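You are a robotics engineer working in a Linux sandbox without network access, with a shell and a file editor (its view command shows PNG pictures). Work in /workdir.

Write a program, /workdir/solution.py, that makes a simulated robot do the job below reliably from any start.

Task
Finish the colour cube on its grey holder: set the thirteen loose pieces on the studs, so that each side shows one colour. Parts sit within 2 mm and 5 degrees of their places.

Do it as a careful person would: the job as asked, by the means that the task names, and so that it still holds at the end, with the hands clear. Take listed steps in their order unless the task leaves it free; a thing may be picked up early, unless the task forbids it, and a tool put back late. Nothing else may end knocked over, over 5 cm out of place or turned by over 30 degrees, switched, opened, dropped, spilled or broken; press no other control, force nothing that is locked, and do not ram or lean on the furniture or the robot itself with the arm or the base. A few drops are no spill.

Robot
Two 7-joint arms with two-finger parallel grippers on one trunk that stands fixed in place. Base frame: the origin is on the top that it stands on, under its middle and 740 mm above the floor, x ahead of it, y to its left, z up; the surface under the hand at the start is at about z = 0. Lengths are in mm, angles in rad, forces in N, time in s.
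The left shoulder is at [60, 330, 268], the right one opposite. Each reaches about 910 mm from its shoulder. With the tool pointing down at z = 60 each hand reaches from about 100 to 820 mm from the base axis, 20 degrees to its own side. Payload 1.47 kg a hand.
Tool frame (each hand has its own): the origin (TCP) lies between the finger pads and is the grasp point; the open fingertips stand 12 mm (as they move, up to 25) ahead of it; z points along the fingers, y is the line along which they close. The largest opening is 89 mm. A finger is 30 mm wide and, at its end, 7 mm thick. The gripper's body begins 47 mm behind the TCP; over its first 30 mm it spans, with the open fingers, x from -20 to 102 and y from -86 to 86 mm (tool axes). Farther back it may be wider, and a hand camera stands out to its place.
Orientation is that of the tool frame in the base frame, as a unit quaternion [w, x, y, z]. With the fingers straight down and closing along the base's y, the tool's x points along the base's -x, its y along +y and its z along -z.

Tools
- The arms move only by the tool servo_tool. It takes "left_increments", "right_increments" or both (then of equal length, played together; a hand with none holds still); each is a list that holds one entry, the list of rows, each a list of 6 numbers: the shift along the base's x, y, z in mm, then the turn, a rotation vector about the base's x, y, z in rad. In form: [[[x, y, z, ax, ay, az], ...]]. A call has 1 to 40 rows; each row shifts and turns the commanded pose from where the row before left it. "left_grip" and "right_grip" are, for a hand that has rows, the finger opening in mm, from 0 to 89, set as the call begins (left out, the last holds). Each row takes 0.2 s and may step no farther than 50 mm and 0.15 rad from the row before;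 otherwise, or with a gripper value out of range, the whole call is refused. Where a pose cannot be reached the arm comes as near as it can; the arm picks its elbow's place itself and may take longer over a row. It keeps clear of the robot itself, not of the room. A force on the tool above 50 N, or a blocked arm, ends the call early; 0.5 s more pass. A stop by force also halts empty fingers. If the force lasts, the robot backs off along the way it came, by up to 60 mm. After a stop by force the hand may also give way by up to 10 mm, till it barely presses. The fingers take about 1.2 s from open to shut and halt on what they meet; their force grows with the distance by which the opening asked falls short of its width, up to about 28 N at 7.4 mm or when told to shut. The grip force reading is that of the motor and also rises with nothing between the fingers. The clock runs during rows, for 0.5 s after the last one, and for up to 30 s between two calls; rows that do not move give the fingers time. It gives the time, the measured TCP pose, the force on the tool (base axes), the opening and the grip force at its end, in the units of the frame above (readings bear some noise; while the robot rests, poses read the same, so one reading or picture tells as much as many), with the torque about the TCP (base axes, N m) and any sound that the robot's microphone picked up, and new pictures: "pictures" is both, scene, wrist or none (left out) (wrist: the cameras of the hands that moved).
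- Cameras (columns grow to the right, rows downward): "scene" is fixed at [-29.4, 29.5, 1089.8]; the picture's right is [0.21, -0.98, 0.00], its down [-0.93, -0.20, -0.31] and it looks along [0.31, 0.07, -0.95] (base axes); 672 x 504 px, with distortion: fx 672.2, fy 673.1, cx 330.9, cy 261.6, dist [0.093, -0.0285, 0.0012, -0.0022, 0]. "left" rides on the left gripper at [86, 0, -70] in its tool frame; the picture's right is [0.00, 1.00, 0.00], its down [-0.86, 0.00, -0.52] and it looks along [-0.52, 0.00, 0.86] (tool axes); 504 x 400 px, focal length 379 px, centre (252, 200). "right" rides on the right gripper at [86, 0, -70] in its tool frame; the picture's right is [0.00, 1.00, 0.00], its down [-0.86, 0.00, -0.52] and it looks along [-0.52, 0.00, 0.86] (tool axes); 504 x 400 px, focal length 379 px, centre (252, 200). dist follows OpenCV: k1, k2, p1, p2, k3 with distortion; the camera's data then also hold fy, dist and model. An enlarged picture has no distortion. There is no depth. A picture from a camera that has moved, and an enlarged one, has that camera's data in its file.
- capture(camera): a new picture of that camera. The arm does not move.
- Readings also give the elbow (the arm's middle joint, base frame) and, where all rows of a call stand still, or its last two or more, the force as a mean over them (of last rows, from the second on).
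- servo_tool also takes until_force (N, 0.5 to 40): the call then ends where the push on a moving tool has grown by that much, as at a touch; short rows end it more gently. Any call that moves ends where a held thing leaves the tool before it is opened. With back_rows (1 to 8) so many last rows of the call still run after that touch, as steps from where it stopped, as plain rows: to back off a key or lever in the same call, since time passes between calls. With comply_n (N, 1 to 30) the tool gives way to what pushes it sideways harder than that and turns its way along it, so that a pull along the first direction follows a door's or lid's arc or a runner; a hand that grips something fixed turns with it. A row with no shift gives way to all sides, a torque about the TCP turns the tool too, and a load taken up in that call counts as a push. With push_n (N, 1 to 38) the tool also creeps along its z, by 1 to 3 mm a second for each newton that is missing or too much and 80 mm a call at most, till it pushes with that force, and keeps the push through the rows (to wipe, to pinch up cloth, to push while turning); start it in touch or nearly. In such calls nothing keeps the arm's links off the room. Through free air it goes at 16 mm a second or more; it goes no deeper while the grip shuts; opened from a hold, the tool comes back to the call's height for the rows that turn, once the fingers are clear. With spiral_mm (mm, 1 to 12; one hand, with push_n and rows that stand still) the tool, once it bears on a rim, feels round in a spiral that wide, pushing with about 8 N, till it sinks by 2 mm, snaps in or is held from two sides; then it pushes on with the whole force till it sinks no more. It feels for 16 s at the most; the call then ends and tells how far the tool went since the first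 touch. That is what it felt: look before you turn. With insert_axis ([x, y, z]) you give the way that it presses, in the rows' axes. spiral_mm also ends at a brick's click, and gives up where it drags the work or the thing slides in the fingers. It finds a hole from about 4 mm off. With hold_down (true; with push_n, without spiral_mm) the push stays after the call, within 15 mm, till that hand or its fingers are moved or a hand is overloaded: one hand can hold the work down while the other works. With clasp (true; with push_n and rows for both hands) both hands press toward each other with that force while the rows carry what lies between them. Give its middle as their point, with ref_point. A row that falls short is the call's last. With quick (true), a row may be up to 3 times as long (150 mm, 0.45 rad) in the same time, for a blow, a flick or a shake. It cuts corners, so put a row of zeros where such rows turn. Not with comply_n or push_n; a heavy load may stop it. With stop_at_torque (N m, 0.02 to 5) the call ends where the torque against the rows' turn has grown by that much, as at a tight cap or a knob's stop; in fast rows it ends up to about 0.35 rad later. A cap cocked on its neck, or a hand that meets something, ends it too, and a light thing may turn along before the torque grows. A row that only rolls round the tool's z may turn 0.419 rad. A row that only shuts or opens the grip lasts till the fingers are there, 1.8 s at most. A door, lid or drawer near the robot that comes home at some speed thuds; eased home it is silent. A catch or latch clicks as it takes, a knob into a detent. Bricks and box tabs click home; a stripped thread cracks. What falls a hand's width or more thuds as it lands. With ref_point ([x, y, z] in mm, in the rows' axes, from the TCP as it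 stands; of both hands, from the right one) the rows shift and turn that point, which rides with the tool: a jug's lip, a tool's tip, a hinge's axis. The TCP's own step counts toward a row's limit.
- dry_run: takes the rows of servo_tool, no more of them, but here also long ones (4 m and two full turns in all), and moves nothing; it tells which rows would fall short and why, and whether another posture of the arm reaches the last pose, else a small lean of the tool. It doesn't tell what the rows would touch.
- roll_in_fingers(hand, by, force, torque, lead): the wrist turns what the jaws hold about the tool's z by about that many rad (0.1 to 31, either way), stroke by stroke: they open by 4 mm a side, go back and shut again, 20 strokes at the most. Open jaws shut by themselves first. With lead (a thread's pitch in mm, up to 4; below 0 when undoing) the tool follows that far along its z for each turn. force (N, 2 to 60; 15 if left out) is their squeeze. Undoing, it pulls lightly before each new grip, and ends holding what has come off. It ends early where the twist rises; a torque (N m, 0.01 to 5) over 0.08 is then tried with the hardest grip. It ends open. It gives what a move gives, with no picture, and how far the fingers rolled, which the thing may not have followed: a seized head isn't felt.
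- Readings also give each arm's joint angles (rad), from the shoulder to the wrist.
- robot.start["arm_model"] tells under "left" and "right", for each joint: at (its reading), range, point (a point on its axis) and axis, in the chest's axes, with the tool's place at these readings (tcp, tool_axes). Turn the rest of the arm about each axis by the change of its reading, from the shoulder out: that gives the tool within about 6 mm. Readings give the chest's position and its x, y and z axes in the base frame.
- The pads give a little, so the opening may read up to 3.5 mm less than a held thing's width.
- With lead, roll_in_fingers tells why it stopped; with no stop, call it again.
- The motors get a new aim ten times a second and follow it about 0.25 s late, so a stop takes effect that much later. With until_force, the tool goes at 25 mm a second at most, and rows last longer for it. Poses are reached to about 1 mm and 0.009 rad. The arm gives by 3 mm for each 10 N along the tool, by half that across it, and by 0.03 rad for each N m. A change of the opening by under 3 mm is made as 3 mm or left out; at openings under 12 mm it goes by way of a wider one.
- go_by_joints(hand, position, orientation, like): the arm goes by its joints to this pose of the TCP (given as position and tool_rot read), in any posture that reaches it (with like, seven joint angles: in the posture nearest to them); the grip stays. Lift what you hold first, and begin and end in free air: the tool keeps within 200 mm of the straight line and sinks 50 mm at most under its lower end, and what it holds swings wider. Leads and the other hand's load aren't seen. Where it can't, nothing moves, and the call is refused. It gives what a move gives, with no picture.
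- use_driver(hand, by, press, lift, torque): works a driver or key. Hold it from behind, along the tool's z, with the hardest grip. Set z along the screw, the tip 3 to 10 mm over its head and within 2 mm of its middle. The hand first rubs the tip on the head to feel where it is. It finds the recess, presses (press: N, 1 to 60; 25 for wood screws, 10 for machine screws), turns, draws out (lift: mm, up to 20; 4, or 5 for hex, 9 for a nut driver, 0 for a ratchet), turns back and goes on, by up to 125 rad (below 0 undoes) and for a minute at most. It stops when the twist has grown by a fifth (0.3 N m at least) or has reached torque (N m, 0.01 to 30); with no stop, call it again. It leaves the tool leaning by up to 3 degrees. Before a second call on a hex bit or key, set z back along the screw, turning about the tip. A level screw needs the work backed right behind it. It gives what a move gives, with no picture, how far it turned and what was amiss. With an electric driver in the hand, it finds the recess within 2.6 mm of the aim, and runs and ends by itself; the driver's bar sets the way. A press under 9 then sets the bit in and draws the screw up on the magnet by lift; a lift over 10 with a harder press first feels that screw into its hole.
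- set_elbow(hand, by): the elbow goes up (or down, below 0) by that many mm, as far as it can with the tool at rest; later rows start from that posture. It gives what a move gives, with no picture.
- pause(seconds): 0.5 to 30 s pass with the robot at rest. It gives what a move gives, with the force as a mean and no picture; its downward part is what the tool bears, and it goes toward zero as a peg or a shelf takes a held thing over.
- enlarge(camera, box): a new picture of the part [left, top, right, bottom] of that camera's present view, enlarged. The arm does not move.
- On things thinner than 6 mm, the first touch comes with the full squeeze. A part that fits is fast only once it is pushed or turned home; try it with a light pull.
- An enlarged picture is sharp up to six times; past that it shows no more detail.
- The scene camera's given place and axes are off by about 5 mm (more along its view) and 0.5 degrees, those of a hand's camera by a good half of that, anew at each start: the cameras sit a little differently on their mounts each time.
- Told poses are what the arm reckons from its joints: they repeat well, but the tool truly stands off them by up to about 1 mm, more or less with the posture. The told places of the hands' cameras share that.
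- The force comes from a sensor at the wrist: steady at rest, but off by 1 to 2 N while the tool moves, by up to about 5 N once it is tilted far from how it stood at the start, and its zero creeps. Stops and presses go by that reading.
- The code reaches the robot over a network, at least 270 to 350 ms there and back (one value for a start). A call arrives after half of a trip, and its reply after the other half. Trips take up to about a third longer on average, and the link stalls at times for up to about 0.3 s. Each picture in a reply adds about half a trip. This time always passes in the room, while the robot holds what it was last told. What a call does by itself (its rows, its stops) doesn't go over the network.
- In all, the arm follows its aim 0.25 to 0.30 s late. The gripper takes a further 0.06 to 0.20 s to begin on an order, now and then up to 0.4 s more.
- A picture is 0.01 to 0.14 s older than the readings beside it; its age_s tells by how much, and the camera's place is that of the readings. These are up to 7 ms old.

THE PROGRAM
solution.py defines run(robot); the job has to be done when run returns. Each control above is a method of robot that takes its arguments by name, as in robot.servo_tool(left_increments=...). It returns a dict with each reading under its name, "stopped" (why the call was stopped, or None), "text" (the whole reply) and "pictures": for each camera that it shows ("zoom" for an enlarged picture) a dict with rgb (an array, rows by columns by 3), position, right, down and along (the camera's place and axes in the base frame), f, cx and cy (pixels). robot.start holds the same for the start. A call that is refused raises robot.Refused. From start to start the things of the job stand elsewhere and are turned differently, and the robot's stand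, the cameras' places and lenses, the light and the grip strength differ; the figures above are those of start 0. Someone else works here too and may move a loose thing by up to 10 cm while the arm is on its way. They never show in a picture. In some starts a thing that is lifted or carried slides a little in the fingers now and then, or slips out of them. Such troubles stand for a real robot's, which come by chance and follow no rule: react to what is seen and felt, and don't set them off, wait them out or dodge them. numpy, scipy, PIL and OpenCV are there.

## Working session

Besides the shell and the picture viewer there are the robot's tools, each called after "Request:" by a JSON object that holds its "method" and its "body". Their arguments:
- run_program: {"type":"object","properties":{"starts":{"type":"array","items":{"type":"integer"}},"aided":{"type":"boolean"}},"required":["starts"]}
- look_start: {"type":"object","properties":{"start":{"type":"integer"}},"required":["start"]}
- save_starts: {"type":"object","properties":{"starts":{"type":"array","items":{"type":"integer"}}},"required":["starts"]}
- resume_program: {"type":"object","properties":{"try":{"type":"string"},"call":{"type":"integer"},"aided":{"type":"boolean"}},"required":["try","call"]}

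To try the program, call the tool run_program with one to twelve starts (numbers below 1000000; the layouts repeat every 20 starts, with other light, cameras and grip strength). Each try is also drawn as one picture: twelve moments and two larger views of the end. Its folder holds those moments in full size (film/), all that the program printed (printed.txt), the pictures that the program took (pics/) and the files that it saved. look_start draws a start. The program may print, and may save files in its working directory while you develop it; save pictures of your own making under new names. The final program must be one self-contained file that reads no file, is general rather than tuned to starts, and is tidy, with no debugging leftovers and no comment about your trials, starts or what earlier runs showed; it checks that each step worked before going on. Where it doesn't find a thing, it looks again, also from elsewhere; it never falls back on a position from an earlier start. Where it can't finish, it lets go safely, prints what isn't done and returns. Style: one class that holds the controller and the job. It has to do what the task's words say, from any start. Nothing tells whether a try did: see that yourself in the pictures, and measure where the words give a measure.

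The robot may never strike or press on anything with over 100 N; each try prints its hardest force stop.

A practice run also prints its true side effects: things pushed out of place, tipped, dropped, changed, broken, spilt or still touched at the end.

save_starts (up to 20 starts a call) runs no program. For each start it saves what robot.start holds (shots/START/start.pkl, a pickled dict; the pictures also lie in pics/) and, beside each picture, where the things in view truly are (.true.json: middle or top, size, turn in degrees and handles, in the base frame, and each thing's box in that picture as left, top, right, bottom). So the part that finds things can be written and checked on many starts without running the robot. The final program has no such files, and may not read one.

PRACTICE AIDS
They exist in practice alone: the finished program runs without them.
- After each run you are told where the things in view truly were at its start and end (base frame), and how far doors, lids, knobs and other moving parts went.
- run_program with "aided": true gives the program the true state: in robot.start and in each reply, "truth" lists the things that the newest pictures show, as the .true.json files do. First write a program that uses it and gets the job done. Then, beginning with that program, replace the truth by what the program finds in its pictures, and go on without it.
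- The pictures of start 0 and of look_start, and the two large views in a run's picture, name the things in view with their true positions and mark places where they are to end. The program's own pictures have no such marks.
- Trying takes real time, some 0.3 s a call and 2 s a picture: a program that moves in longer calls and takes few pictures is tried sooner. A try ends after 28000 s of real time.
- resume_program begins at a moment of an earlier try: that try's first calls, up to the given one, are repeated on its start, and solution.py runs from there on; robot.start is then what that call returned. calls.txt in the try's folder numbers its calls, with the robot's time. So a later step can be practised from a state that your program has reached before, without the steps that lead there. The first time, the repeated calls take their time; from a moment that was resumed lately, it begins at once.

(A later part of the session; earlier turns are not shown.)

```bash
cd /workdir && cat dev/fits.py && python3 dev/fits.py 'runs/015_start0' examine 5 '158<=n<=232 or 700<=n<=760' && awk -F'[][ ]' '$2>=700 && $2<=790' runs/015_start0/trace.txt | grep -v "wall" | cut -c1-200 | head -100
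```

```text
import pickle,sys,cv2,numpy as np,glob
# usage: fits.py 'runs/glob' who cols [filter expr on (n,q)]
who=sys.argv[2].split(','); cols=int(sys.argv[3]); w=1500//cols; cond=sys.argv[4] if len(sys.argv)>4 else 'True'; ims=[]
for d in sorted(glob.glob(sys.argv[1])):
    V,F=pickle.load(open(d+'/views.pkl','rb'))
    for name,n,q,i,P in F:
        if name in who and eval(cond):
            im=cv2.imdecode(V[i]['png'],1)[...,::-1].astype(np.float32); im=np.clip(255*(im/np.percentile(im,99.5))**.7,0,255).astype(np.uint8); k=w/im.shape[1]
            im=cv2.resize(im,(w,int(im.shape[0]*k)),interpolation=cv2.INTER_AREA)
            for p in P: cv2.circle(im,tuple(np.round(((p+.5)*k-.5)*16).astype(int).tolist()),14,(0,255,0),-1,cv2.LINE_AA,4)
            cv2.putText(im,f"{d.split('start')[1]}:{n} q{q:.2f}",(3,14),0,.45,(0,255,255),1); ims.append(im)
print(len(ims)); ims=ims[:cols*cols]; h=ims[0].shape[0]; ims=[cv2.resize(i,(w,h)) for i in ims]
while len(ims)%cols: ims.append(0*ims[0])
cv2.imwrite('view/a.png',np.vstack([np.hstack(ims[k:k+cols]) for k in range(0,len(ims),cols)]))
81
[700 1338]    move/travel/inspect right [339.9, 8.8, 165.2] o 88.8 F [-0.2, 0.5, -0.8]  
[701 1338]    fit locate_cube q 0.72 [338.4  91.   -0.7] d [-0.1  0.2 -0.6] [ 0.1 -0.   0. ]
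[701 1338]    fit seated q 1.0 [313.5  65.8  54.6] d [-0.2  0.3 -0.2] [-0.  -0.1  0.4]
[701 1338]    fit seated q 0.93 [338.6  91.2  79.1] d [ 0.2  0.4 -0.7] [-1.1 -0.   0.2]
[701 1338]    fit seated q 0.95 [338.8  66.4  78.9] d [ 0.1  0.5 -0.9] [-0.6 -0.1  0.7]
[701 1338]    fit seated q 0.98 [313.1  66.3  78.9] d [-0.6  0.8 -0.9] [-0.6 -0.4  1. ]
[701 1338] inspect 11 of 11
[703 1347]    move/travel/pick right [522.8, 18.9, 89.9] o 34.8 F [0.2, 0.1, -0.4]  
[704 1347]   examine [521.2  21.4  12.4] [521.4  21.8  12.4] .,..,BBB,..,..... 0.83 stud [-0.4  2.2 -0.4] yaw -49.0 tilt 90
[705 1349]    move/pick/handle right [522.2, 19.3, 67.7] o 34.8 F [-0.2, 0.5, -0.2]  
[706 1351]    move/pick/handle right [522.2, 18.7, 52.8] o 34.8 F [-0.2, 0.3, -0.3] stopped in row 5 (right hand): the force on the tool changed by as much as was asked; the  
[707 1352]    move/pick/handle right [521.9, 22.1, 89.4] o 34.8 F [-0.1, 0.1, -0.6]  
[707 1352] pick (None, 'right', 4, (0, 1.08)) [521.2  21.4  44.4] False [ 0.  0. 32.] -0.3
[708 1356]    move/swing/park right [521.0, 21.5, 225.0] o 34.8 F [0.3, 0.0, -0.3]  
[709 1358]    swing/park/use right [359.2, -330.3, 359.9] o 34.8 F [-0.2, 0.2, -0.7]  
[711 1364]    move/travel/pick left [521.9, 22.2, 89.3] o 34.8 F [0.3, -0.2, 0.6]  
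[712 1364]   examine [521.4  21.8  12.4] [521.8  21.2  12.4] .,...,BBB,..,...... 0.93 stud [-0.8  2.8 -0.4] yaw -76.0 tilt 90
[713 1365]    move/pick/handle left [522.6, 21.4, 67.4] o 34.8 F [0.3, -0.2, 0.7]  
[714 1367]    move/pick/handle left [522.5, 21.4, 48.9] o 34.8 F [0.2, -0.1, 0.4] stopped in row 5 (left hand): the force on the tool changed by as much as was asked; the c 
[715 1369]    move/pick/handle left [521.5, 20.9, 89.9] o 34.8 F [0.5, -0.2, 0.6]  
[715 1369] pick (None, 'left', 4, (0, 1.08)) [521.4  21.8  44.4] False [ 0.  0. 32.] -0.3
[717 1372]    move/travel/pick left [521.7, 20.7, 90.0] o 34.8 F [0.3, -0.4, 1.0]  
[718 1372]   examine [521.8  21.2  12.4] [522.3  20.8  12.5] .,....,BBB,..,....... 0.94 stud [-1.3  3.2 -0.5] yaw -76.0 tilt 90
[719 1374]    move/pick/handle left [521.8, 20.3, 67.7] o 34.8 F [0.0, -0.2, 0.8]  
[720 1376]    move/pick/handle left [521.5, 20.1, 46.0] o 34.8 F [-0.9, -0.7, 1.9]  
[721 1378]    grip/pick/handle left [522.1, 20.8, 45.2] o 24.3 F [0.5, -0.7, 1.3]  
[721 1378] pick (None, 'left', 4, (0, 1.08)) [521.8  21.2  44.4] True [ 0.  0. 32.] -0.3
[722 1381]    move/swing/travel left [521.8, 21.1, 226.0] o 24.3 F [0.3, -0.5, 0.2]  
[723 1387]    swing/travel/set_down left [333.5, 296.4, 224.8] o 24.3 F [0.3, -0.4, 0.5]  
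[725 1390]    move/travel/set_down left [333.4, 296.5, 51.8] o 24.3 F [0.5, -0.4, 0.4]  
[726 1393]    move/set_down/handle left [333.7, 296.4, 37.3] o 24.3 F [0.7, -0.3, 1.3] stopped in row 13 (left hand): the force on the tool changed by as much as was asked; the  
[727 1395]    grip/set_down/handle left [333.6, 296.4, 37.3] o 34.8 F [0.5, -0.5, 0.5]  
[728 1397]    move/set_down/handle left [335.4, 335.8, 57.7] o 34.8 F [0.5, -0.6, 0.5]  
[729 1397]   examine [332.2 268.2  12.5] [332.8 277.2  12.5] ,.,,,. 1.0 stud [ 0.2 -0.2  4.5] yaw -93.0 tilt 0
[729 1397] set_down [335.4 335.8  57.7] True
[730 1400]    move/swing/survey left [335.3, 335.7, 224.5] o 34.8 F [0.5, -0.2, 0.4]  
[731 1404]    swing/survey/advance left [498.8, 409.6, 279.8] o 34.8 F [0.4, -0.1, 0.3]  
[732 1407]    grip/survey/advance left [498.9, 409.7, 279.9] o 88.8 F [0.3, -0.1, 0.2]  
[734 1407]   examine [332.8 277.2  12.5] [333.5 277.   12.3] B,..,,,.. 1.0 stud [-0.5 -0.   4.7] yaw -93.0 tilt 0
[734 1407] observed 2 known 1 of 2 chance 1.9
[735 1413]    swing/survey/advance left [179.0, 89.9, 280.1] o 88.8 F [0.5, -0.5, 0.2]  
[737 1413]   examine [333.5 277.   12.3] [333.1 276.8  12.1] B,..,.,T,... 0.96 stud [-0.1  0.2  4.9] yaw -93.0 tilt 0
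[737 1413] observed 2 known 2 of 2 chance 1.83
[739 1419]    move/travel/pick left [333.0, 276.9, 87.5] o 35.1 F [0.5, -0.2, 0.4]  
[740 1419]   examine [333.1 276.8  12.1] [332.5 277.2  12.5] B,..,.,TT,.... 0.96 stud [ 0.5 -0.2  4.5] yaw -93.0 tilt 0
[741 1421]    move/pick/handle left [331.8, 277.1, 65.0] o 35.1 F [0.4, -0.3, 0.6]  
[742 1423]    move/pick/handle left [332.1, 277.3, 42.6] o 35.1 F [0.5, -0.2, 0.7]  
[743 1425]    grip/pick/handle left [332.1, 277.3, 42.7] o 24.3 F [0.4, -0.4, 1.1]  
[743 1425] pick ((1, -1, 1), 'left', 3, None) [333.1 276.8  42.1] True [ 0.  0. 30.] 0
[745 1429]    move/travel/place left [365.8, 62.4, 123.3] o 24.3 F [0.3, -0.3, 0.5]  
[746 1429]    fit look_in_hand q 1.0 [366.   62.3  93.2] d [ 0.  -0.2  0.1] [ 0.  0. -0.]
[746 1429] inhand (1, -1, 1) 3 (array([ 0. , -0.2,  0.1]), 0.0) 1.0 stud [  0.2   0.6 -26.3] yaw -90.0 tilt 0
[747 1431]    move/go/lower left [366.3, 62.6, 118.0] o 24.3 F [-0.7, 0.8, 5.3]  
[748 1432]    move/go/lower left [366.3, 62.7, 118.0] o 24.3 F [0.5, 0.0, 1.3] stopped in row 2 (left hand): the force on the tool changed by as much as was asked; the c 
[749 1433]    move/place/handle left [365.9, 62.7, 123.0] o 24.3 F [0.3, -0.6, 0.4]  
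[750 1433]    fit look_in_hand q 1.0 [366.1  62.6  92.9] d [-0. -0. -0.] [-0.  -0.  -0.1]
[750 1433] inhand (1, -1, 1) 3 (array([-0., -0., -0.]), 0.0) 1.0 stud [  0.1   0.3 -26. ] yaw -90.0 tilt 0
[751 1435]    move/go/lower left [365.7, 62.9, 117.8] o 24.3 F [0.2, 0.2, 5.0]  
[752 1436]    move/go/lower left [365.7, 63.0, 117.9] o 24.3 F [0.6, -0.5, 0.9] stopped in row 2 (left hand): the force on the tool changed by as much as was asked; the c 
[753 1437]    move/place/handle left [365.4, 63.1, 123.1] o 24.3 F [0.6, 0.0, 0.4]  
[754 1437]    fit look_in_hand q 1.0 [365.6  63.   93.1] d [ 0. -0. -0.] [-0.  -0.  -0.1]
[754 1437] inhand (1, -1, 1) 3 (array([ 0., -0., -0.]), 0.0) 1.0 stud [ -0.4  -0.1 -26.1] yaw -90.0 tilt 0
[755 1439]    move/go/lower left [366.1, 62.9, 118.0] o 24.3 F [-0.1, 1.6, 4.7]  
[756 1440]    move/go/lower left [366.1, 62.9, 118.0] o 24.3 F [0.2, -0.2, 0.9] stopped in row 2 (left hand): the force on the tool changed by as much as was asked; the c 
[757 1441]    move/place/handle left [365.4, 63.0, 123.3] o 24.3 F [0.4, -0.3, 0.2]  
[757 1441] place (1, -1, 1) False
[759 1446]    move/travel/set_down left [331.3, 268.6, 62.1] o 24.3 F [0.4, -0.1, 0.4]  
[760 1450]    move/set_down/handle left [332.2, 268.5, 42.7] o 24.3 F [0.8, -0.1, 0.7] stopped in row 16 (left hand): the force on the tool changed by as much as was asked; the  
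[761 1452]    grip/set_down/handle left [332.2, 268.5, 42.7] o 35.1 F [0.8, -0.2, 0.3]  
[762 1454]    move/set_down/handle left [331.9, 268.6, 88.1] o 35.1 F [0.4, 0.1, 0.2]  
[763 1454]   examine [332.2 268.5  12.5] [332.6 268.4  12.8] ,,,T,. 1.0 stud [-0.6  0.6  4.2] yaw -13.0 tilt 0
[763 1454] set_down [331.9 268.6  88.1] True
[764 1457]    move/swing/survey left [331.6, 268.7, 225.0] o 35.1 F [0.7, -0.2, 0.2]  
[765 1459]    swing/survey/advance left [499.5, 89.5, 279.5] o 35.1 F [1.0, -0.7, 0.0]  
[766 1462]    grip/survey/advance left [499.2, 90.0, 280.0] o 88.8 F [0.5, -0.3, 0.2]  
[768 1462]   examine [332.6 268.4  12.8] [331.4 268.2  12.1] ,,.,TT,.. 1.0 stud [0.6 0.8 4.9] yaw -13.0 tilt 0
[769 1462]   examine [551.7  36.8  12.5] NONE q 0.35 edge [-187.7   53.2   67.5] yaw -88.0 tilt 0
[769 1462] observed 2 known 1 of 2 chance 1.77
[770 1471]    swing/survey/advance left [258.5, 490.5, 279.9] o 88.8 F [0.4, 0.0, 0.6]  
[772 1471]   examine [331.4 268.2  12.1] [332.3 268.2  12.3] B,.,.,TT,... 1.0 stud [-0.3  0.8  4.7] yaw -13.0 tilt 0
[772 1471] observed 2 known 2 of 2 chance 1.76
[774 1478]    move/travel/pick left [332.7, 268.1, 87.9] o 34.8 F [0.4, -0.1, 0.4]  
[775 1478]   examine [332.3 268.2  12.3] [332.  268.3  12.7] BB,.,.,TT,.... 0.98 stud [-0.   0.7  4.3] yaw -13.0 tilt 0
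[776 1480]    move/pick/handle left [331.7, 268.2, 64.8] o 34.8 F [0.5, -0.1, 0.3]  
[777 1481]    move/pick/handle left [332.7, 268.5, 43.0] o 34.8 F [0.3, -0.1, 0.5]  
[778 1484]    grip/pick/handle left [332.3, 268.6, 42.8] o 24.3 F [0.3, -0.2, 0.6]  
[778 1484] pick ((1, -1, 1), 'left', 0, None) [332.3 268.2  42.3] True [ 0.  0. 30.] 0
[780 1488]    move/travel/place left [365.9, 62.2, 123.6] o 24.3 F [0.6, -0.5, 0.2]  
[781 1488]    fit look_in_hand q 1.0 [365.9  62.4  93.6] d [-0.1 -0.2  0. ] [-0.  -0.2 -0. ]
[781 1488] inhand (1, -1, 1) 0 (array([-0.1, -0.2,  0. ]), -0.2) 1.0 stud [  0.1   0.8 -25.6] yaw -90.0 tilt 0
[782 1490]    move/go/lower left [366.3, 62.3, 118.1] o 24.3 F [-0.9, 0.2, 5.2]  
[783 1491]    move/go/lower left [366.3, 62.5, 118.1] o 24.3 F [0.5, 0.0, 0.8] stopped in row 2 (left hand): the force on the tool changed by as much as was asked; the c 
[784 1493]    move/place/handle left [366.0, 62.4, 123.2] o 24.3 F [0.3, -0.6, 0.0]  
[785 1493]    fit look_in_hand q 1.0 [366.1  62.5  93.2] d [ 0.  0. -0.] [ 0. -0. -0.]
[785 1493] inhand (1, -1, 1) 0 (array([ 0.,  0., -0.]), -0.3) 1.0 stud [  0.    0.6 -26.2] yaw -90.0 tilt 0
[786 1494]    move/go/lower left [366.0, 62.6, 118.0] o 24.3 F [-2.3, -0.4, 6.3]  
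[787 1496]    move/go/lower left [366.0, 62.6, 118.1] o 24.3 F [-0.1, -0.1, 0.7] stopped in row 2 (left hand): the force on the tool changed by as much as was asked; the c 
[788 1497]    move/place/handle left [365.7, 63.5, 123.0] o 24.3 F [0.0, -0.2, 0.2]  
[789 1497]    fit look_in_hand q 1.0 [365.5  63.6  93. ] d [ 0. -0. -0.] [ 0.  0. -0.]
[789 1497] inhand (1, -1, 1) 0 (array([ 0., -0., -0.]), -0.2) 1.0 stud [  0.3  -0.5 -26. ] yaw -90.0 tilt 0
```

View /workdir/view/a.png

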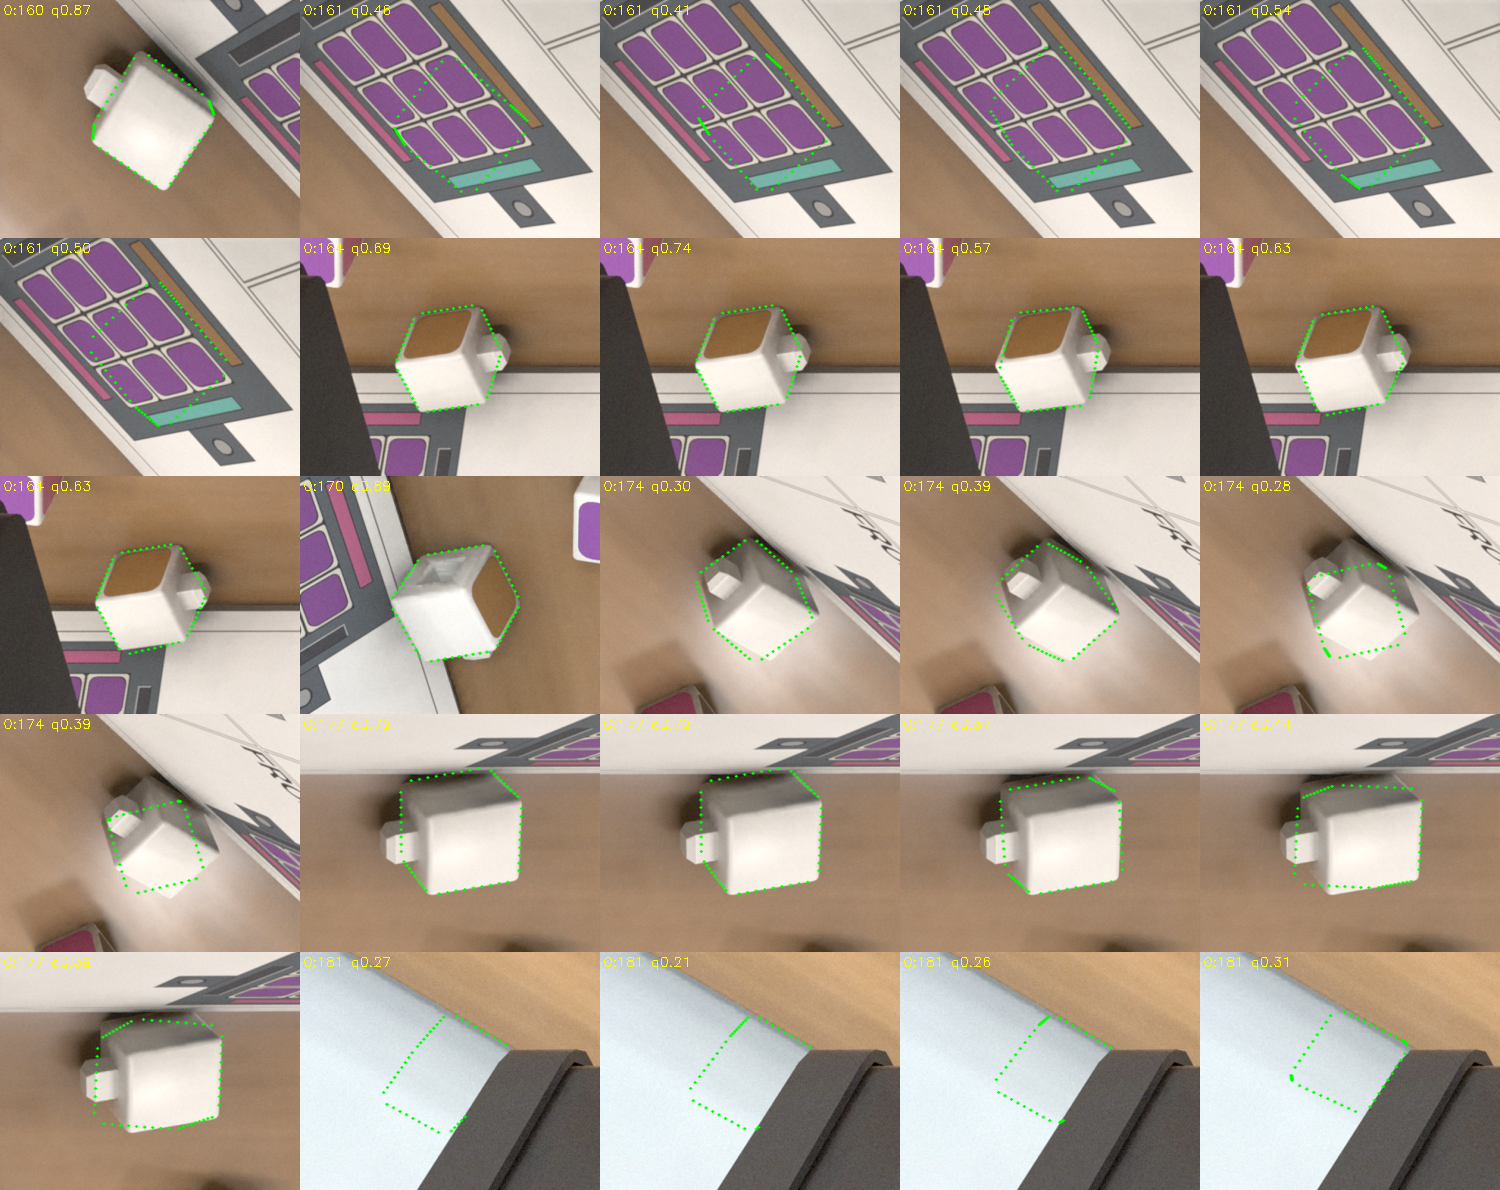

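```bash
cd /workdir && grep -v -E "wall|^\[[0-9]+ [0-9]+\]    (move|swing|grip)" runs/015_start1/trace.txt | awk -F'[][ ]' '$2>=150 && $2<=470' | cut -c1-170 | head -150
```

```text
[150 239]   examine [ 175.7 -422.8   11.9] [ 174.9 -421.2   12.4] T,,,PPP,... 0.91 stud [ 0.1 -0.8  4.6] yaw 75.0 tilt 0
[153 245] pick ((-1, -1, 1), 'right', 2, (-0.55, -0.55)) [ 190.3 -426.6   36.6] True [ 0.  0. 29.] 0
[159 256]   examine [ 284.2 -332.    12.5] [ 284.1 -331.3   12.5] P,,,,. 0.93 stud [-0.1 -0.7  4.5] yaw 89.0 tilt 0
[159 256] set_down [ 321.7 -332.1   76.2] True
[164 263]   examine [ 284.1 -331.3   12.5] [ 285.6 -333.2   12. ] PP,T,,,.. 0.98 stud [-1.6  1.2  5. ] yaw 89.0 tilt 0
[165 263]   examine [169.  142.4  12.5] NONE q 0.34 stud [ 80.  -54.4   4.5] yaw -123.0 tilt 0
[165 263] observed 11 known 11 of 11 chance 1.07
[166 270] pick ((-1, -1, 1), 'right', 3, None) [ 285.6 -333.2   42. ] None [ 0.  0. 30.] 0
[167 272] pick ((-1, -1, 1), 'right', 2, None) [ 285.6 -333.2   42. ] None [ 0.  0. 30.] 0
[170 278] STOP ['move', 'travel', 'pick'] [358.8, 331.9, 358.4] stopped in row 1 (left hand): the arm was blocked (forearm on somethin
[170 278] pick ((-1, -1, 1), 'left', 2, None) [ 285.6 -333.2   42. ] None [ 0.  0. 30.] 0
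[172 281] pick ((-1, -1, 1), 'right', 2, (0, 0)) [ 289.6 -333.2   34. ] None [-4.  0. 22.] 0
[173 284] pick ((-1, -1, 1), 'right', 1, (0, 0)) [ 285.6 -337.2   34. ] None [-4.  0. 22.] 0
[176 291]   examine [ 285.6 -333.2   12. ] [ 283.3 -331.4   12.1] PP,TT,,,... 1.0 stud [ 0.7 -0.6  4.9] yaw 89.0 tilt 0
[179 297] pick ((-1, -1, 1), 'right', 3, (0, 0)) [ 285.7 -329.2   34. ] True [-4.  0. 22.] 0
[191 329]   examine [ 284.4 -331.8   12.5] [ 283.9 -331.3   12.3] ,T,,,. 0.96 stud [ 0.1 -0.7  4.7] yaw 119.0 tilt 0
[191 329] set_down [ 282.3 -327.8   78.4] True
[193 334] pick ((-1, -1, 1), 'right', 3, None) [ 283.9 -331.3   42.3] None [ 0.  0. 30.] 0
[194 337] pick ((-1, -1, 1), 'right', 2, None) [ 283.9 -331.3   42.3] None [ 0.  0. 30.] 0
[195 338]    overhang 5.71 ['reachable', 'travel', 'pick', 'handle']
[195 338]    overhang 11.18 ['swing', 'travel', 'pick', 'handle']
[195 338]    overhang 18.13 ['swing', 'travel', 'pick', 'handle']
[195 338]    overhang 20.78 ['swing', 'travel', 'pick', 'handle']
[195 338] pick ((-1, -1, 1), 'left', 2, None) [ 283.9 -331.3   42.3] None [ 0.  0. 30.] 0
[199 345]   examine [ 283.9 -331.3   12.3] [ 284.5 -331.6   12.3] ,T,,.,.. 0.94 stud [-0.5 -0.4  4.7] yaw 119.0 tilt 0
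[202 351] pick ((-1, -1, 1), 'right', 1, (-0.35, -0.35)) [ 289.5 -341.1   31.6] True [-4.  0. 22.] 0
[208 362]   examine [ 284.2 -331.2   12.5] [ 284.9 -330.7   12.1] .,,,,. 0.91 stud [-0.9 -0.3  4.9] yaw 179.0 tilt 0
[208 362] set_down [ 310.9 -331.4   73.7] True
[213 371]   examine [ 284.9 -330.7   12.1] [ 282.7 -332.    12. ] ..,,,.,.. 1.0 stud [1.3 1.  5. ] yaw 179.0 tilt 0
[214 371]   examine [ 548.3 -307.6   12.5] NONE q 0.43 edge [-72.3 175.6  -0.5] yaw 59.0 tilt 0
[214 371] observed 11 known 9 of 11 chance 0.93
[217 378]   examine [247.2  88.7  12.3] [245.9  88.3  12.2] ,,..,..,.... 1.0 stud [ 3.1 -0.3  4.8] yaw -123.0 tilt 0
[218 378]   examine [ 282.7 -332.    12. ] [ 286.  -330.7   11.9] ..,P,T,.,... 0.96 stud [-2.  -0.3  5.1] yaw 179.0 tilt 0
[218 378] observed 11 known 11 of 11 chance 0.92
[219 384]    overhang 19.78 ['reachable', 'travel', 'pick', 'handle']
[219 384]    overhang 11.04 ['swing', 'travel', 'pick', 'handle']
[219 384]    overhang 17.94 ['swing', 'travel', 'pick', 'handle']
[219 384]    overhang 20.59 ['swing', 'travel', 'pick', 'handle']
[219 384] pick ((-1, -1, 1), 'left', 3, None) [ 286.  -330.7   41.9] None [ 0.  0. 30.] 0
[221 388] pick ((-1, -1, 1), 'right', 2, None) [ 286.  -330.7   41.9] None [ 0.  0. 30.] 0
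[224 394]   examine [ 286.  -330.7   11.9] [ 284.8 -330.5   12.2] ...,P,T,.,.... 0.93 stud [-0.8 -0.5  4.8] yaw 179.0 tilt 0
[227 400] pick ((-1, -1, 1), 'right', 1, (-0.55, -0.55)) [ 301.2 -330.7   36.6] True [ 0.  0. 29.] 0
[233 410]   examine [ 283.5 -331.7   12.5] [ 283.9 -330.8   12.5] .,,,,. 0.93 stud [ 0.1 -0.2  4.5] yaw 180.0 tilt 0
[233 410] set_down [ 322.1 -331.9   76.3] True
[238 417]   examine [ 283.9 -330.8   12.5] [ 284.9 -333.8   12. ] ..,P,,,.. 1.0 stud [-0.9  2.8  5. ] yaw 180.0 tilt 0
[238 417] observed 11 known 11 of 11 chance 0.89
[239 423]    overhang 19.77 ['reachable', 'travel', 'pick', 'handle']
[239 423]    overhang 11.05 ['swing', 'travel', 'pick', 'handle']
[239 423]    overhang 17.63 ['swing', 'travel', 'pick', 'handle']
[239 423]    overhang 20.4 ['swing', 'travel', 'pick', 'handle']
[239 423] pick ((-1, -1, 1), 'left', 3, None) [ 284.9 -333.8   42. ] None [ 0.  0. 30.] 0
[241 427] pick ((-1, -1, 1), 'right', 2, None) [ 284.9 -333.8   42. ] None [ 0.  0. 30.] 0
[244 434]   examine [ 284.9 -333.8   12. ] [ 284.3 -331.7   12.3] ..,P,,.,... 1.0 stud [-0.3  0.7  4.7] yaw 180.0 tilt 0
[247 440] pick ((-1, -1, 1), 'right', 0, (0, 0)) [ 284.9 -337.8   34. ] True [-4.  0. 22.] 0
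[259 473]   examine [ 284.2 -331.7   12.5] [ 284.1 -332.6   12.2] ,.,,,. 1.0 stud [ 0.9 -0.4  4.8] yaw 30.0 tilt 0
[259 473] set_down [ 281.9 -328.5   79.2] True
[264 481]   examine [ 284.1 -332.6   12.2] [ 283.2 -334.1   12.1] T,.,,P,.. 0.96 stud [1.8 1.1 4.9] yaw 30.0 tilt 0
[264 481] observed 11 known 11 of 11 chance 0.88
[265 485] pick ((-1, -1, 1), 'right', 3, None) [ 283.2 -334.1   42.1] None [ 0.  0. 30.] 0
[266 487]    overhang 11.22 ['reachable', 'travel', 'pick', 'handle']
[266 487]    overhang 11.18 ['swing', 'travel', 'pick', 'handle']
[266 487]    overhang 17.82 ['swing', 'travel', 'pick', 'handle']
[266 487]    overhang 20.59 ['swing', 'travel', 'pick', 'handle']
[266 487] pick ((-1, -1, 1), 'left', 2, None) [ 283.2 -334.1   42.1] None [ 0.  0. 30.] 0
[266 487]    overhang 5.71 ['reachable', 'travel', 'pick', 'handle']
[266 487]    overhang 11.18 ['swing', 'travel', 'pick', 'handle']
[266 487]    overhang 17.83 ['swing', 'travel', 'pick', 'handle']
[266 487]    overhang 20.6 ['swing', 'travel', 'pick', 'handle']
[266 487] pick ((-1, -1, 1), 'left', 3, None) [ 283.2 -334.1   42.1] None [ 0.  0. 30.] 0
[268 491] pick ((-1, -1, 1), 'right', 2, None) [ 283.2 -334.1   42.1] None [ 0.  0. 30.] 0
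[271 494]   examine [ 283.2 -334.1   12.1] [ 285.4 -332.4   12.4] T,.,,PP,... 0.94 stud [-0.4 -0.6  4.6] yaw 30.0 tilt 0
[274 499] pick ((-1, -1, 1), 'right', 2, (-0.35, -0.35)) [ 288.9 -343.9   31.4] True [-4.  0. 22.] 0
[280 511]   examine [ 284.5 -332.    12.5] [ 284.4 -331.3   12.5] P,,,,. 0.93 stud [-0.4 -0.7  4.5] yaw 89.0 tilt 0
[280 511] set_down [ 310.5 -332.1   75. ] True
[285 520]   examine [ 284.4 -331.3   12.5] [ 285.6 -334.1   12. ] PP,T,,,.. 0.94 stud [-1.6  2.1  5. ] yaw 89.0 tilt 0
[285 520] observed 11 known 11 of 11 chance 0.87
[286 524] pick ((-1, -1, 1), 'right', 3, None) [ 285.6 -334.1   42. ] None [ 0.  0. 30.] 0
[287 527]    overhang 7.44 ['reachable', 'travel', 'pick', 'handle']
[287 527]    overhang 11.15 ['swing', 'travel', 'pick', 'handle']
[287 527]    overhang 17.68 ['swing', 'travel', 'pick', 'handle']
[287 527]    overhang 20.5 ['swing', 'travel', 'pick', 'handle']
[287 527] pick ((-1, -1, 1), 'left', 2, None) [ 285.6 -334.1   42. ] None [ 0.  0. 30.] 0
[289 530] pick ((-1, -1, 1), 'right', 2, None) [ 285.6 -334.1   42. ] None [ 0.  0. 30.] 0
[292 536]   examine [ 285.6 -334.1   12. ] [ 283.7 -332.5   12.7] PP,TT,,,... 0.94 stud [0.3 0.5 4.3] yaw 89.0 tilt 0
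[295 542] pick ((-1, -1, 1), 'right', 3, (-0.55, -0.55)) [ 285.6 -319.    36.7] True [ 0.  0. 29.] 0
[301 554]   examine [ 284.7 -331.9   12.5] [ 286.4 -331.8   12. ] T,,,,. 0.93 stud [-0.4 -0.2  5. ] yaw -1.0 tilt 0
[301 554] set_down [ 322.8 -332.5   75.7] True
[303 558]    overhang 7.4 ['reachable', 'travel', 'pick', 'handle']
[303 558]    overhang 11.03 ['swing', 'travel', 'pick', 'handle']
[303 558]    overhang 17.8 ['swing', 'travel', 'pick', 'handle']
[303 558]    overhang 20.49 ['swing', 'travel', 'pick', 'handle']
[303 558] pick ((-1, -1, 1), 'left', 3, None) [ 286.4 -331.8   42. ] None [ 0.  0. 30.] 0
[305 561] pick ((-1, -1, 1), 'right', 3, None) [ 286.4 -331.8   42. ] None [ 0.  0. 30.] 0
[306 563]    overhang 13.3 ['reachable', 'travel', 'pick', 'handle']
[306 563]    overhang 11.14 ['swing', 'travel', 'pick', 'handle']
[306 563]    overhang 17.92 ['swing', 'travel', 'pick', 'handle']
[306 563]    overhang 20.63 ['swing', 'travel', 'pick', 'handle']
[306 563] pick ((-1, -1, 1), 'left', 2, None) [ 286.4 -331.8   42. ] None [ 0.  0. 30.] 0
[310 568]   examine [ 286.4 -331.8   12. ] [ 285.7 -331.4   12.3] TT,,,,.. 0.93 stud [ 0.3 -0.6  4.7] yaw -1.0 tilt 0
[313 574] pick ((-1, -1, 1), 'right', 3, (-0.35, -0.35)) [ 297.7 -331.8   31.3] True [-4.  0. 22.] 0
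[319 584]   examine [ 284.6 -331.6   12.5] [ 284.2 -330.6   12.4] T,,,,. 0.94 stud [-0.2 -1.4  4.6] yaw 0.0 tilt 0
[319 584] set_down [ 311.1 -331.5   74.7] True
[321 588]    overhang 7.46 ['reachable', 'travel', 'pick', 'handle']
[321 588]    overhang 11.07 ['swing', 'travel', 'pick', 'handle']
[321 588]    overhang 18.07 ['swing', 'travel', 'pick', 'handle']
[321 588]    overhang 20.68 ['swing', 'travel', 'pick', 'handle']
[321 588] pick ((-1, -1, 1), 'left', 3, None) [ 284.2 -330.6   42.4] None [ 0.  0. 30.] 0
[323 591] pick ((-1, -1, 1), 'right', 3, None) [ 284.2 -330.6   42.4] None [ 0.  0. 30.] 0
[324 593]    overhang 13.44 ['reachable', 'travel', 'pick', 'handle']
[324 593]    overhang 11.17 ['swing', 'travel', 'pick', 'handle']
[324 593]    overhang 18.19 ['swing', 'travel', 'pick', 'handle']
[324 593]    overhang 20.82 ['swing', 'travel', 'pick', 'handle']
[324 593] pick ((-1, -1, 1), 'left', 2, None) [ 284.2 -330.6   42.4] None [ 0.  0. 30.] 0
[328 600]   examine [ 284.2 -330.6   12.4] [ 283.  -331.2   12.4] T,,,,.. 1.0 stud [ 1.  -0.8  4.6] yaw 0.0 tilt 0
[331 606] pick ((-1, -1, 1), 'right', 0, (0.35, 0.35)) [ 284.2 -334.4   34.5] True [-4.  0. 22.] 0
[341 632]   examine [ 284.  -332.4   12.5] [ 283.9 -333.    12.4] ,,,,. 1.0 stud [ 0.1 -0.   4.6] yaw 30.0 tilt 0
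[341 632] set_down [ 293.7 -349.5   77.6] True
[345 642] observed 11 known 9 of 11 chance 0.86
[348 646]   examine [ 283.9 -333.    12.4] [ 282.2 -334.9   12. ] T,,,P,.. 0.98 stud [1.8 1.9 5. ] yaw 30.0 tilt 0
[348 646] observed 11 known 11 of 11 chance 0.86
[349 650]    overhang 5.75 ['reachable', 'travel', 'pick', 'handle']
[349 650]    overhang 11.09 ['swing', 'travel', 'pick', 'handle']
[349 650]    overhang 17.66 ['swing', 'travel', 'pick', 'handle']
[349 650]    overhang 20.43 ['swing', 'travel', 'pick', 'handle']
[349 650] pick ((-1, -1, 1), 'left', 3, None) [ 282.2 -334.9   42. ] None [ 0.  0. 30.] 0
[351 654] pick ((-1, -1, 1), 'right', 3, None) [ 282.2 -334.9   42. ] None [ 0.  0. 30.] 0
[352 656] pick ((-1, -1, 1), 'right', 2, None) [ 282.2 -334.9   42. ] None [ 0.  0. 30.] 0
[355 662]   examine [ 282.2 -334.9   12. ] [ 284.  -333.2   12.3] T,,,P,... 1.0 stud [-0.   0.2  4.7] yaw 30.0 tilt 0
[358 668] pick ((-1, -1, 1), 'right', 1, (0.35, 0.35)) [ 285.5 -333.    34. ] True [-4.  0. 22.] 0
[368 697]   examine [ 284.5 -332.3   12.5] [ 284.6 -333.5   12.5] ,,,,. 1.0 stud [0.4 0.5 4.5] yaw -60.0 tilt 0
[368 697] set_down [ 293.4 -349.    77.6] True
[373 707]   examine [ 284.6 -333.5   12.5] [ 284.9 -334.9   12. ] .,,,T,.. 0.96 stud [0.1 1.9 5. ] yaw -60.0 tilt 0
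[374 707]   examine [ 549.7 -307.4   12.5] NONE q 0.37 edge [-73.7 175.4  -0.5] yaw 59.0 tilt 0
[375 707]   examine [ 559.3 -168.5   12.5] NONE q 0.46 edge [-83.3  36.5  -0.5] yaw 59.0 tilt 0
[375 707] observed 11 known 11 of 11 chance 0.86
[378 716]   examine [ 284.9 -334.9   12. ] [ 284.6 -332.9   12.3] ..,,,T,... 0.93 stud [ 0.4 -0.1  4.7] yaw -60.0 tilt 0
[381 721] pick ((-1, -1, 1), 'right', 0, (-0.55, -0.55)) [ 298.  -327.2   36.7] True [ 0.  0. 29.] 0
[387 732]   examine [ 285.  -331.5   12.5] [ 284.4 -330.5   12.4] .,,,,. 0.91 stud [-0.4 -0.5  4.6] yaw -91.0 tilt 0
[387 732] set_down [ 323.5 -331.4   76.1] True
[392 739]   examine [ 284.4 -330.5   12.4] [ 284.4 -332.1   12.1] ..,.,,,.. 0.96 stud [-0.4  1.1  4.9] yaw -91.0 tilt 0
[392 739] observed 11 known 9 of 11 chance 0.86
[395 744]   examine [ 284.4 -332.1   12.1] [ 282.3 -332.3   12. ] ...,.,,T,... 1.0 stud [1.7 1.3 5. ] yaw -91.0 tilt 0
[396 744]   examine [ 702.  -305.9   12.5] NONE q 0.44 edge [-226.   173.9   -0.5] yaw 59.0 tilt 0
[397 744]   examine [ 547.2 -308.5   12.5] NONE q 0.37 edge [-71.2 176.5  -0.5] yaw 59.0 tilt 0
[398 744]   examine [ 545.9 -104.8   12.5] NONE q 0.26 edge [-69.9 -27.2  -0.5] yaw 59.0 tilt 0
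[399 744]   examine [ 545.8 -121.4   12.5] NONE q 0.22 edge [-69.8 -10.6  -0.5] yaw 59.0 tilt 0
[399 744] observed 11 known 11 of 11 chance 0.86
[402 755]   examine [ 282.3 -332.3   12. ] [ 284.  -330.9   12.5] ....,.,,T,.... 0.94 stud [-0.  -0.1  4.5] yaw -91.0 tilt 0
[405 761] pick ((-1, -1, 1), 'right', 0, (-0.35, -0.35)) [ 293.6 -332.4   31.3] True [-4.  0. 22.] 0
[411 771]   examine [ 283.9 -331.3   12.5] [ 284.8 -330.5   12.2] .,,,,. 0.94 stud [-0.8 -0.5  4.8] yaw -90.0 tilt 0
```

```bash
cd /workdir && awk -F'[][ ]' '$2>=163 && $2<=200' runs/015_start1/trace.txt | cut -c1-330; grep -n wall runs/015_start1/trace.txt | head -8; cat runs/015_start1/calls.txt | sed -n 165,174p | cut -c1-400
```

```text
[163 263]    wall 496.0
[164 263]   examine [ 284.1 -331.3   12.5] [ 285.6 -333.2   12. ] PP,T,,,.. 0.98 stud [-1.6  1.2  5. ] yaw 89.0 tilt 0
[165 263]   examine [169.  142.4  12.5] NONE q 0.34 stud [ 80.  -54.4   4.5] yaw -123.0 tilt 0
[165 263] observed 11 known 11 of 11 chance 1.07
[166 270]    swing/travel/pick right [285.3, -333.6, 224.7] o 88.7 F [0.4, 0.2, 0.0]  
[166 270] pick ((-1, -1, 1), 'right', 3, None) [ 285.6 -333.2   42. ] None [ 0.  0. 30.] 0
[167 272]    swing/travel/pick right [285.7, -333.5, 225.0] o 88.7 F [0.0, 0.4, 0.3]  
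[167 272] pick ((-1, -1, 1), 'right', 2, None) [ 285.6 -333.2   42. ] None [ 0.  0. 30.] 0
[168 274]    swing/park/use right [360.7, -329.9, 360.5] o 88.7 F [-0.1, 0.2, 0.1]  
[170 278]    move/travel/pick left [358.8, 331.9, 358.4] o 34.9 F [0.3, 0.5, 0.4] stopped in row 1 (left hand): the arm was blocked (forearm on something outside); the comm ['the left forearm leant on something, up to 94 N', 'hardest press of base, trunk or arm so far: 87 N']
[170 278] STOP ['move', 'travel', 'pick'] [358.8, 331.9, 358.4] stopped in row 1 (left hand): the arm was blocked (forearm on somethin
[170 278] pick ((-1, -1, 1), 'left', 2, None) [ 285.6 -333.2   42. ] None [ 0.  0. 30.] 0
[171 279]    swing/park/use left [360.0, 329.8, 359.7] o 34.9 F [0.2, 0.2, 0.7]  ['hardest press of base, trunk or arm so far: 87 N']
[172 281]    swing/travel/pick right [289.9, -332.9, 225.0] o 88.7 F [-0.1, 0.2, 0.4]  ['hardest press of base, trunk or arm so far: 87 N']
[172 281] pick ((-1, -1, 1), 'right', 2, (0, 0)) [ 289.6 -333.2   34. ] None [-4.  0. 22.] 0
[173 284]    swing/travel/pick right [285.5, -337.2, 224.5] o 88.7 F [0.2, 0.2, 0.5]  ['hardest press of base, trunk or arm so far: 87 N']
[173 284] pick ((-1, -1, 1), 'right', 1, (0, 0)) [ 285.6 -337.2   34. ] None [-4.  0. 22.] 0
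[175 291]    move/travel/pick right [284.8, -329.6, 78.6] o 34.9 F [0.6, -0.1, 0.8]  ['hardest press of base, trunk or arm so far: 87 N']
[176 291]   examine [ 285.6 -333.2   12. ] [ 283.3 -331.4   12.1] PP,TT,,,... 1.0 stud [ 0.7 -0.6  4.9] yaw 89.0 tilt 0
[177 292]    move/pick/handle right [283.3, -328.0, 56.7] o 34.9 F [0.3, 0.2, 0.5]  ['hardest press of base, trunk or arm so far: 87 N']
[178 294]    move/pick/handle right [282.8, -328.3, 33.7] o 34.9 F [0.1, 0.1, 0.4]  ['hardest press of base, trunk or arm so far: 87 N']
[179 297]    grip/pick/handle right [282.7, -328.3, 33.8] o 24.5 F [0.1, 0.3, 0.5]  ['hardest press of base, trunk or arm so far: 87 N']
[179 297] pick ((-1, -1, 1), 'right', 3, (0, 0)) [ 285.7 -329.2   34. ] True [-4.  0. 22.] 0
[180 299]    move/swing/travel right [282.8, -327.9, 225.0] o 24.5 F [0.3, 0.0, 0.0]  ['hardest press of base, trunk or arm so far: 87 N']
[181 301]    swing/travel/set_down right [287.7, -332.5, 224.4] o 24.5 F [0.0, 0.5, 0.4]  ['hardest press of base, trunk or arm so far: 87 N']
[182 303]    swing/travel/set_down right [286.7, -329.9, 225.3] o 24.5 F [0.1, -0.1, 0.6]  ['hardest press of base, trunk or arm so far: 87 N']
[183 306]    swing/travel/set_down right [287.1, -334.4, 224.9] o 24.5 F [0.3, 0.1, 0.2]  ['hardest press of base, trunk or arm so far: 87 N']
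[184 309]    swing/travel/set_down right [284.7, -328.4, 224.7] o 24.5 F [-0.2, 0.3, 0.3]  ['hardest press of base, trunk or arm so far: 87 N']
[185 313]    swing/travel/set_down right [284.5, -336.3, 224.6] o 24.5 F [0.2, 0.3, 0.4]  ['hardest press of base, trunk or arm so far: 87 N']
[187 321]    move/travel/set_down right [281.2, -328.1, 54.7] o 24.5 F [0.2, 0.2, 0.8]  ['hardest press of base, trunk or arm so far: 87 N']
[188 325]    move/set_down/handle right [282.4, -328.3, 33.7] o 24.5 F [-0.2, 0.3, 1.2] stopped in row 17 (right hand): the force on the tool changed by as much as was asked; the ['hardest press of base, trunk or arm so far: 87 N']
[189 327]    grip/set_down/handle right [282.3, -328.4, 33.6] o 35.2 F [-0.1, 0.1, 0.6]  ['hardest press of base, trunk or arm so far: 87 N']
[190 329]    move/set_down/handle right [282.3, -327.8, 78.4] o 35.2 F [0.1, 0.2, 0.1]  ['hardest press of base, trunk or arm so far: 87 N']
[191 329]   examine [ 284.4 -331.8   12.5] [ 283.9 -331.3   12.3] ,T,,,. 0.96 stud [ 0.1 -0.7  4.7] yaw 119.0 tilt 0
[191 329] set_down [ 282.3 -327.8   78.4] True
[192 332]    move/swing/travel right [281.7, -328.6, 224.7] o 35.2 F [0.0, 0.0, -0.1]  ['hardest press of base, trunk or arm so far: 87 N']
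[193 334]    swing/travel/pick right [283.9, -331.4, 224.7] o 35.2 F [0.2, -0.3, 0.1]  ['hardest press of base, trunk or arm so far: 87 N']
[193 334] pick ((-1, -1, 1), 'right', 3, None) [ 283.9 -331.3   42.3] None [ 0.  0. 30.] 0
[194 337]    swing/travel/pick right [284.1, -331.4, 224.5] o 35.2 F [0.2, 0.2, 0.5]  ['hardest press of base, trunk or arm so far: 87 N']
[194 337] pick ((-1, -1, 1), 'right', 2, None) [ 283.9 -331.3   42.3] None [ 0.  0. 30.] 0
[195 338]    swing/park/use right [360.2, -330.3, 360.4] o 35.2 F [1.0, 0.1, 0.1]  ['hardest press of base, trunk or arm so far: 87 N']
[195 338]    overhang 5.71 ['reachable', 'travel', 'pick', 'handle']
[195 338]    overhang 11.18 ['swing', 'travel', 'pick', 'handle']
[195 338]    overhang 18.13 ['swing', 'travel', 'pick', 'handle']
[195 338]    overhang 20.78 ['swing', 'travel', 'pick', 'handle']
[195 338] pick ((-1, -1, 1), 'left', 2, None) [ 283.9 -331.3   42.3] None [ 0.  0. 30.] 0
[196 340]    swing/park/use left [359.9, 330.0, 359.7] o 34.9 F [0.2, 0.3, 0.5]  ['hardest press of base, trunk or arm so far: 87 N']
[198 345]    move/travel/pick right [297.1, -354.4, 74.4] o 35.2 F [-0.5, 0.0, -0.1]  ['hardest press of base, trunk or arm so far: 87 N']
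[199 345]   examine [ 283.9 -331.3   12.3] [ 284.5 -331.6   12.3] ,T,,.,.. 0.94 stud [-0.5 -0.4  4.7] yaw 119.0 tilt 0
[200 346]    move/pick/handle right [294.3, -347.5, 52.8] o 35.2 F [-0.3, 0.4, -0.2]  ['hardest press of base, trunk or arm so far: 87 N']
2:[2 3]    wall 496.0
8:[6 12]    wall 496.0
40:[46 93]    wall 496.0
49:[54 103]    wall 496.0
59:[63 113]    wall 496.0
80:[76 128]    wall 496.0
88:[83 138]    wall 496.0
99:[93 148]    wall 496.0
165 272.4 s go_by_joints
166 274.1 s go_by_joints
167 274.6 s dry_run
168 277.5 s servo_tool
169 279.0 s go_by_joints
170 280.7 s go_by_joints
171 283.6 s go_by_joints
172 284.0 s dry_run
173 290.8 s servo_tool
174 291.1 s enlarge
```

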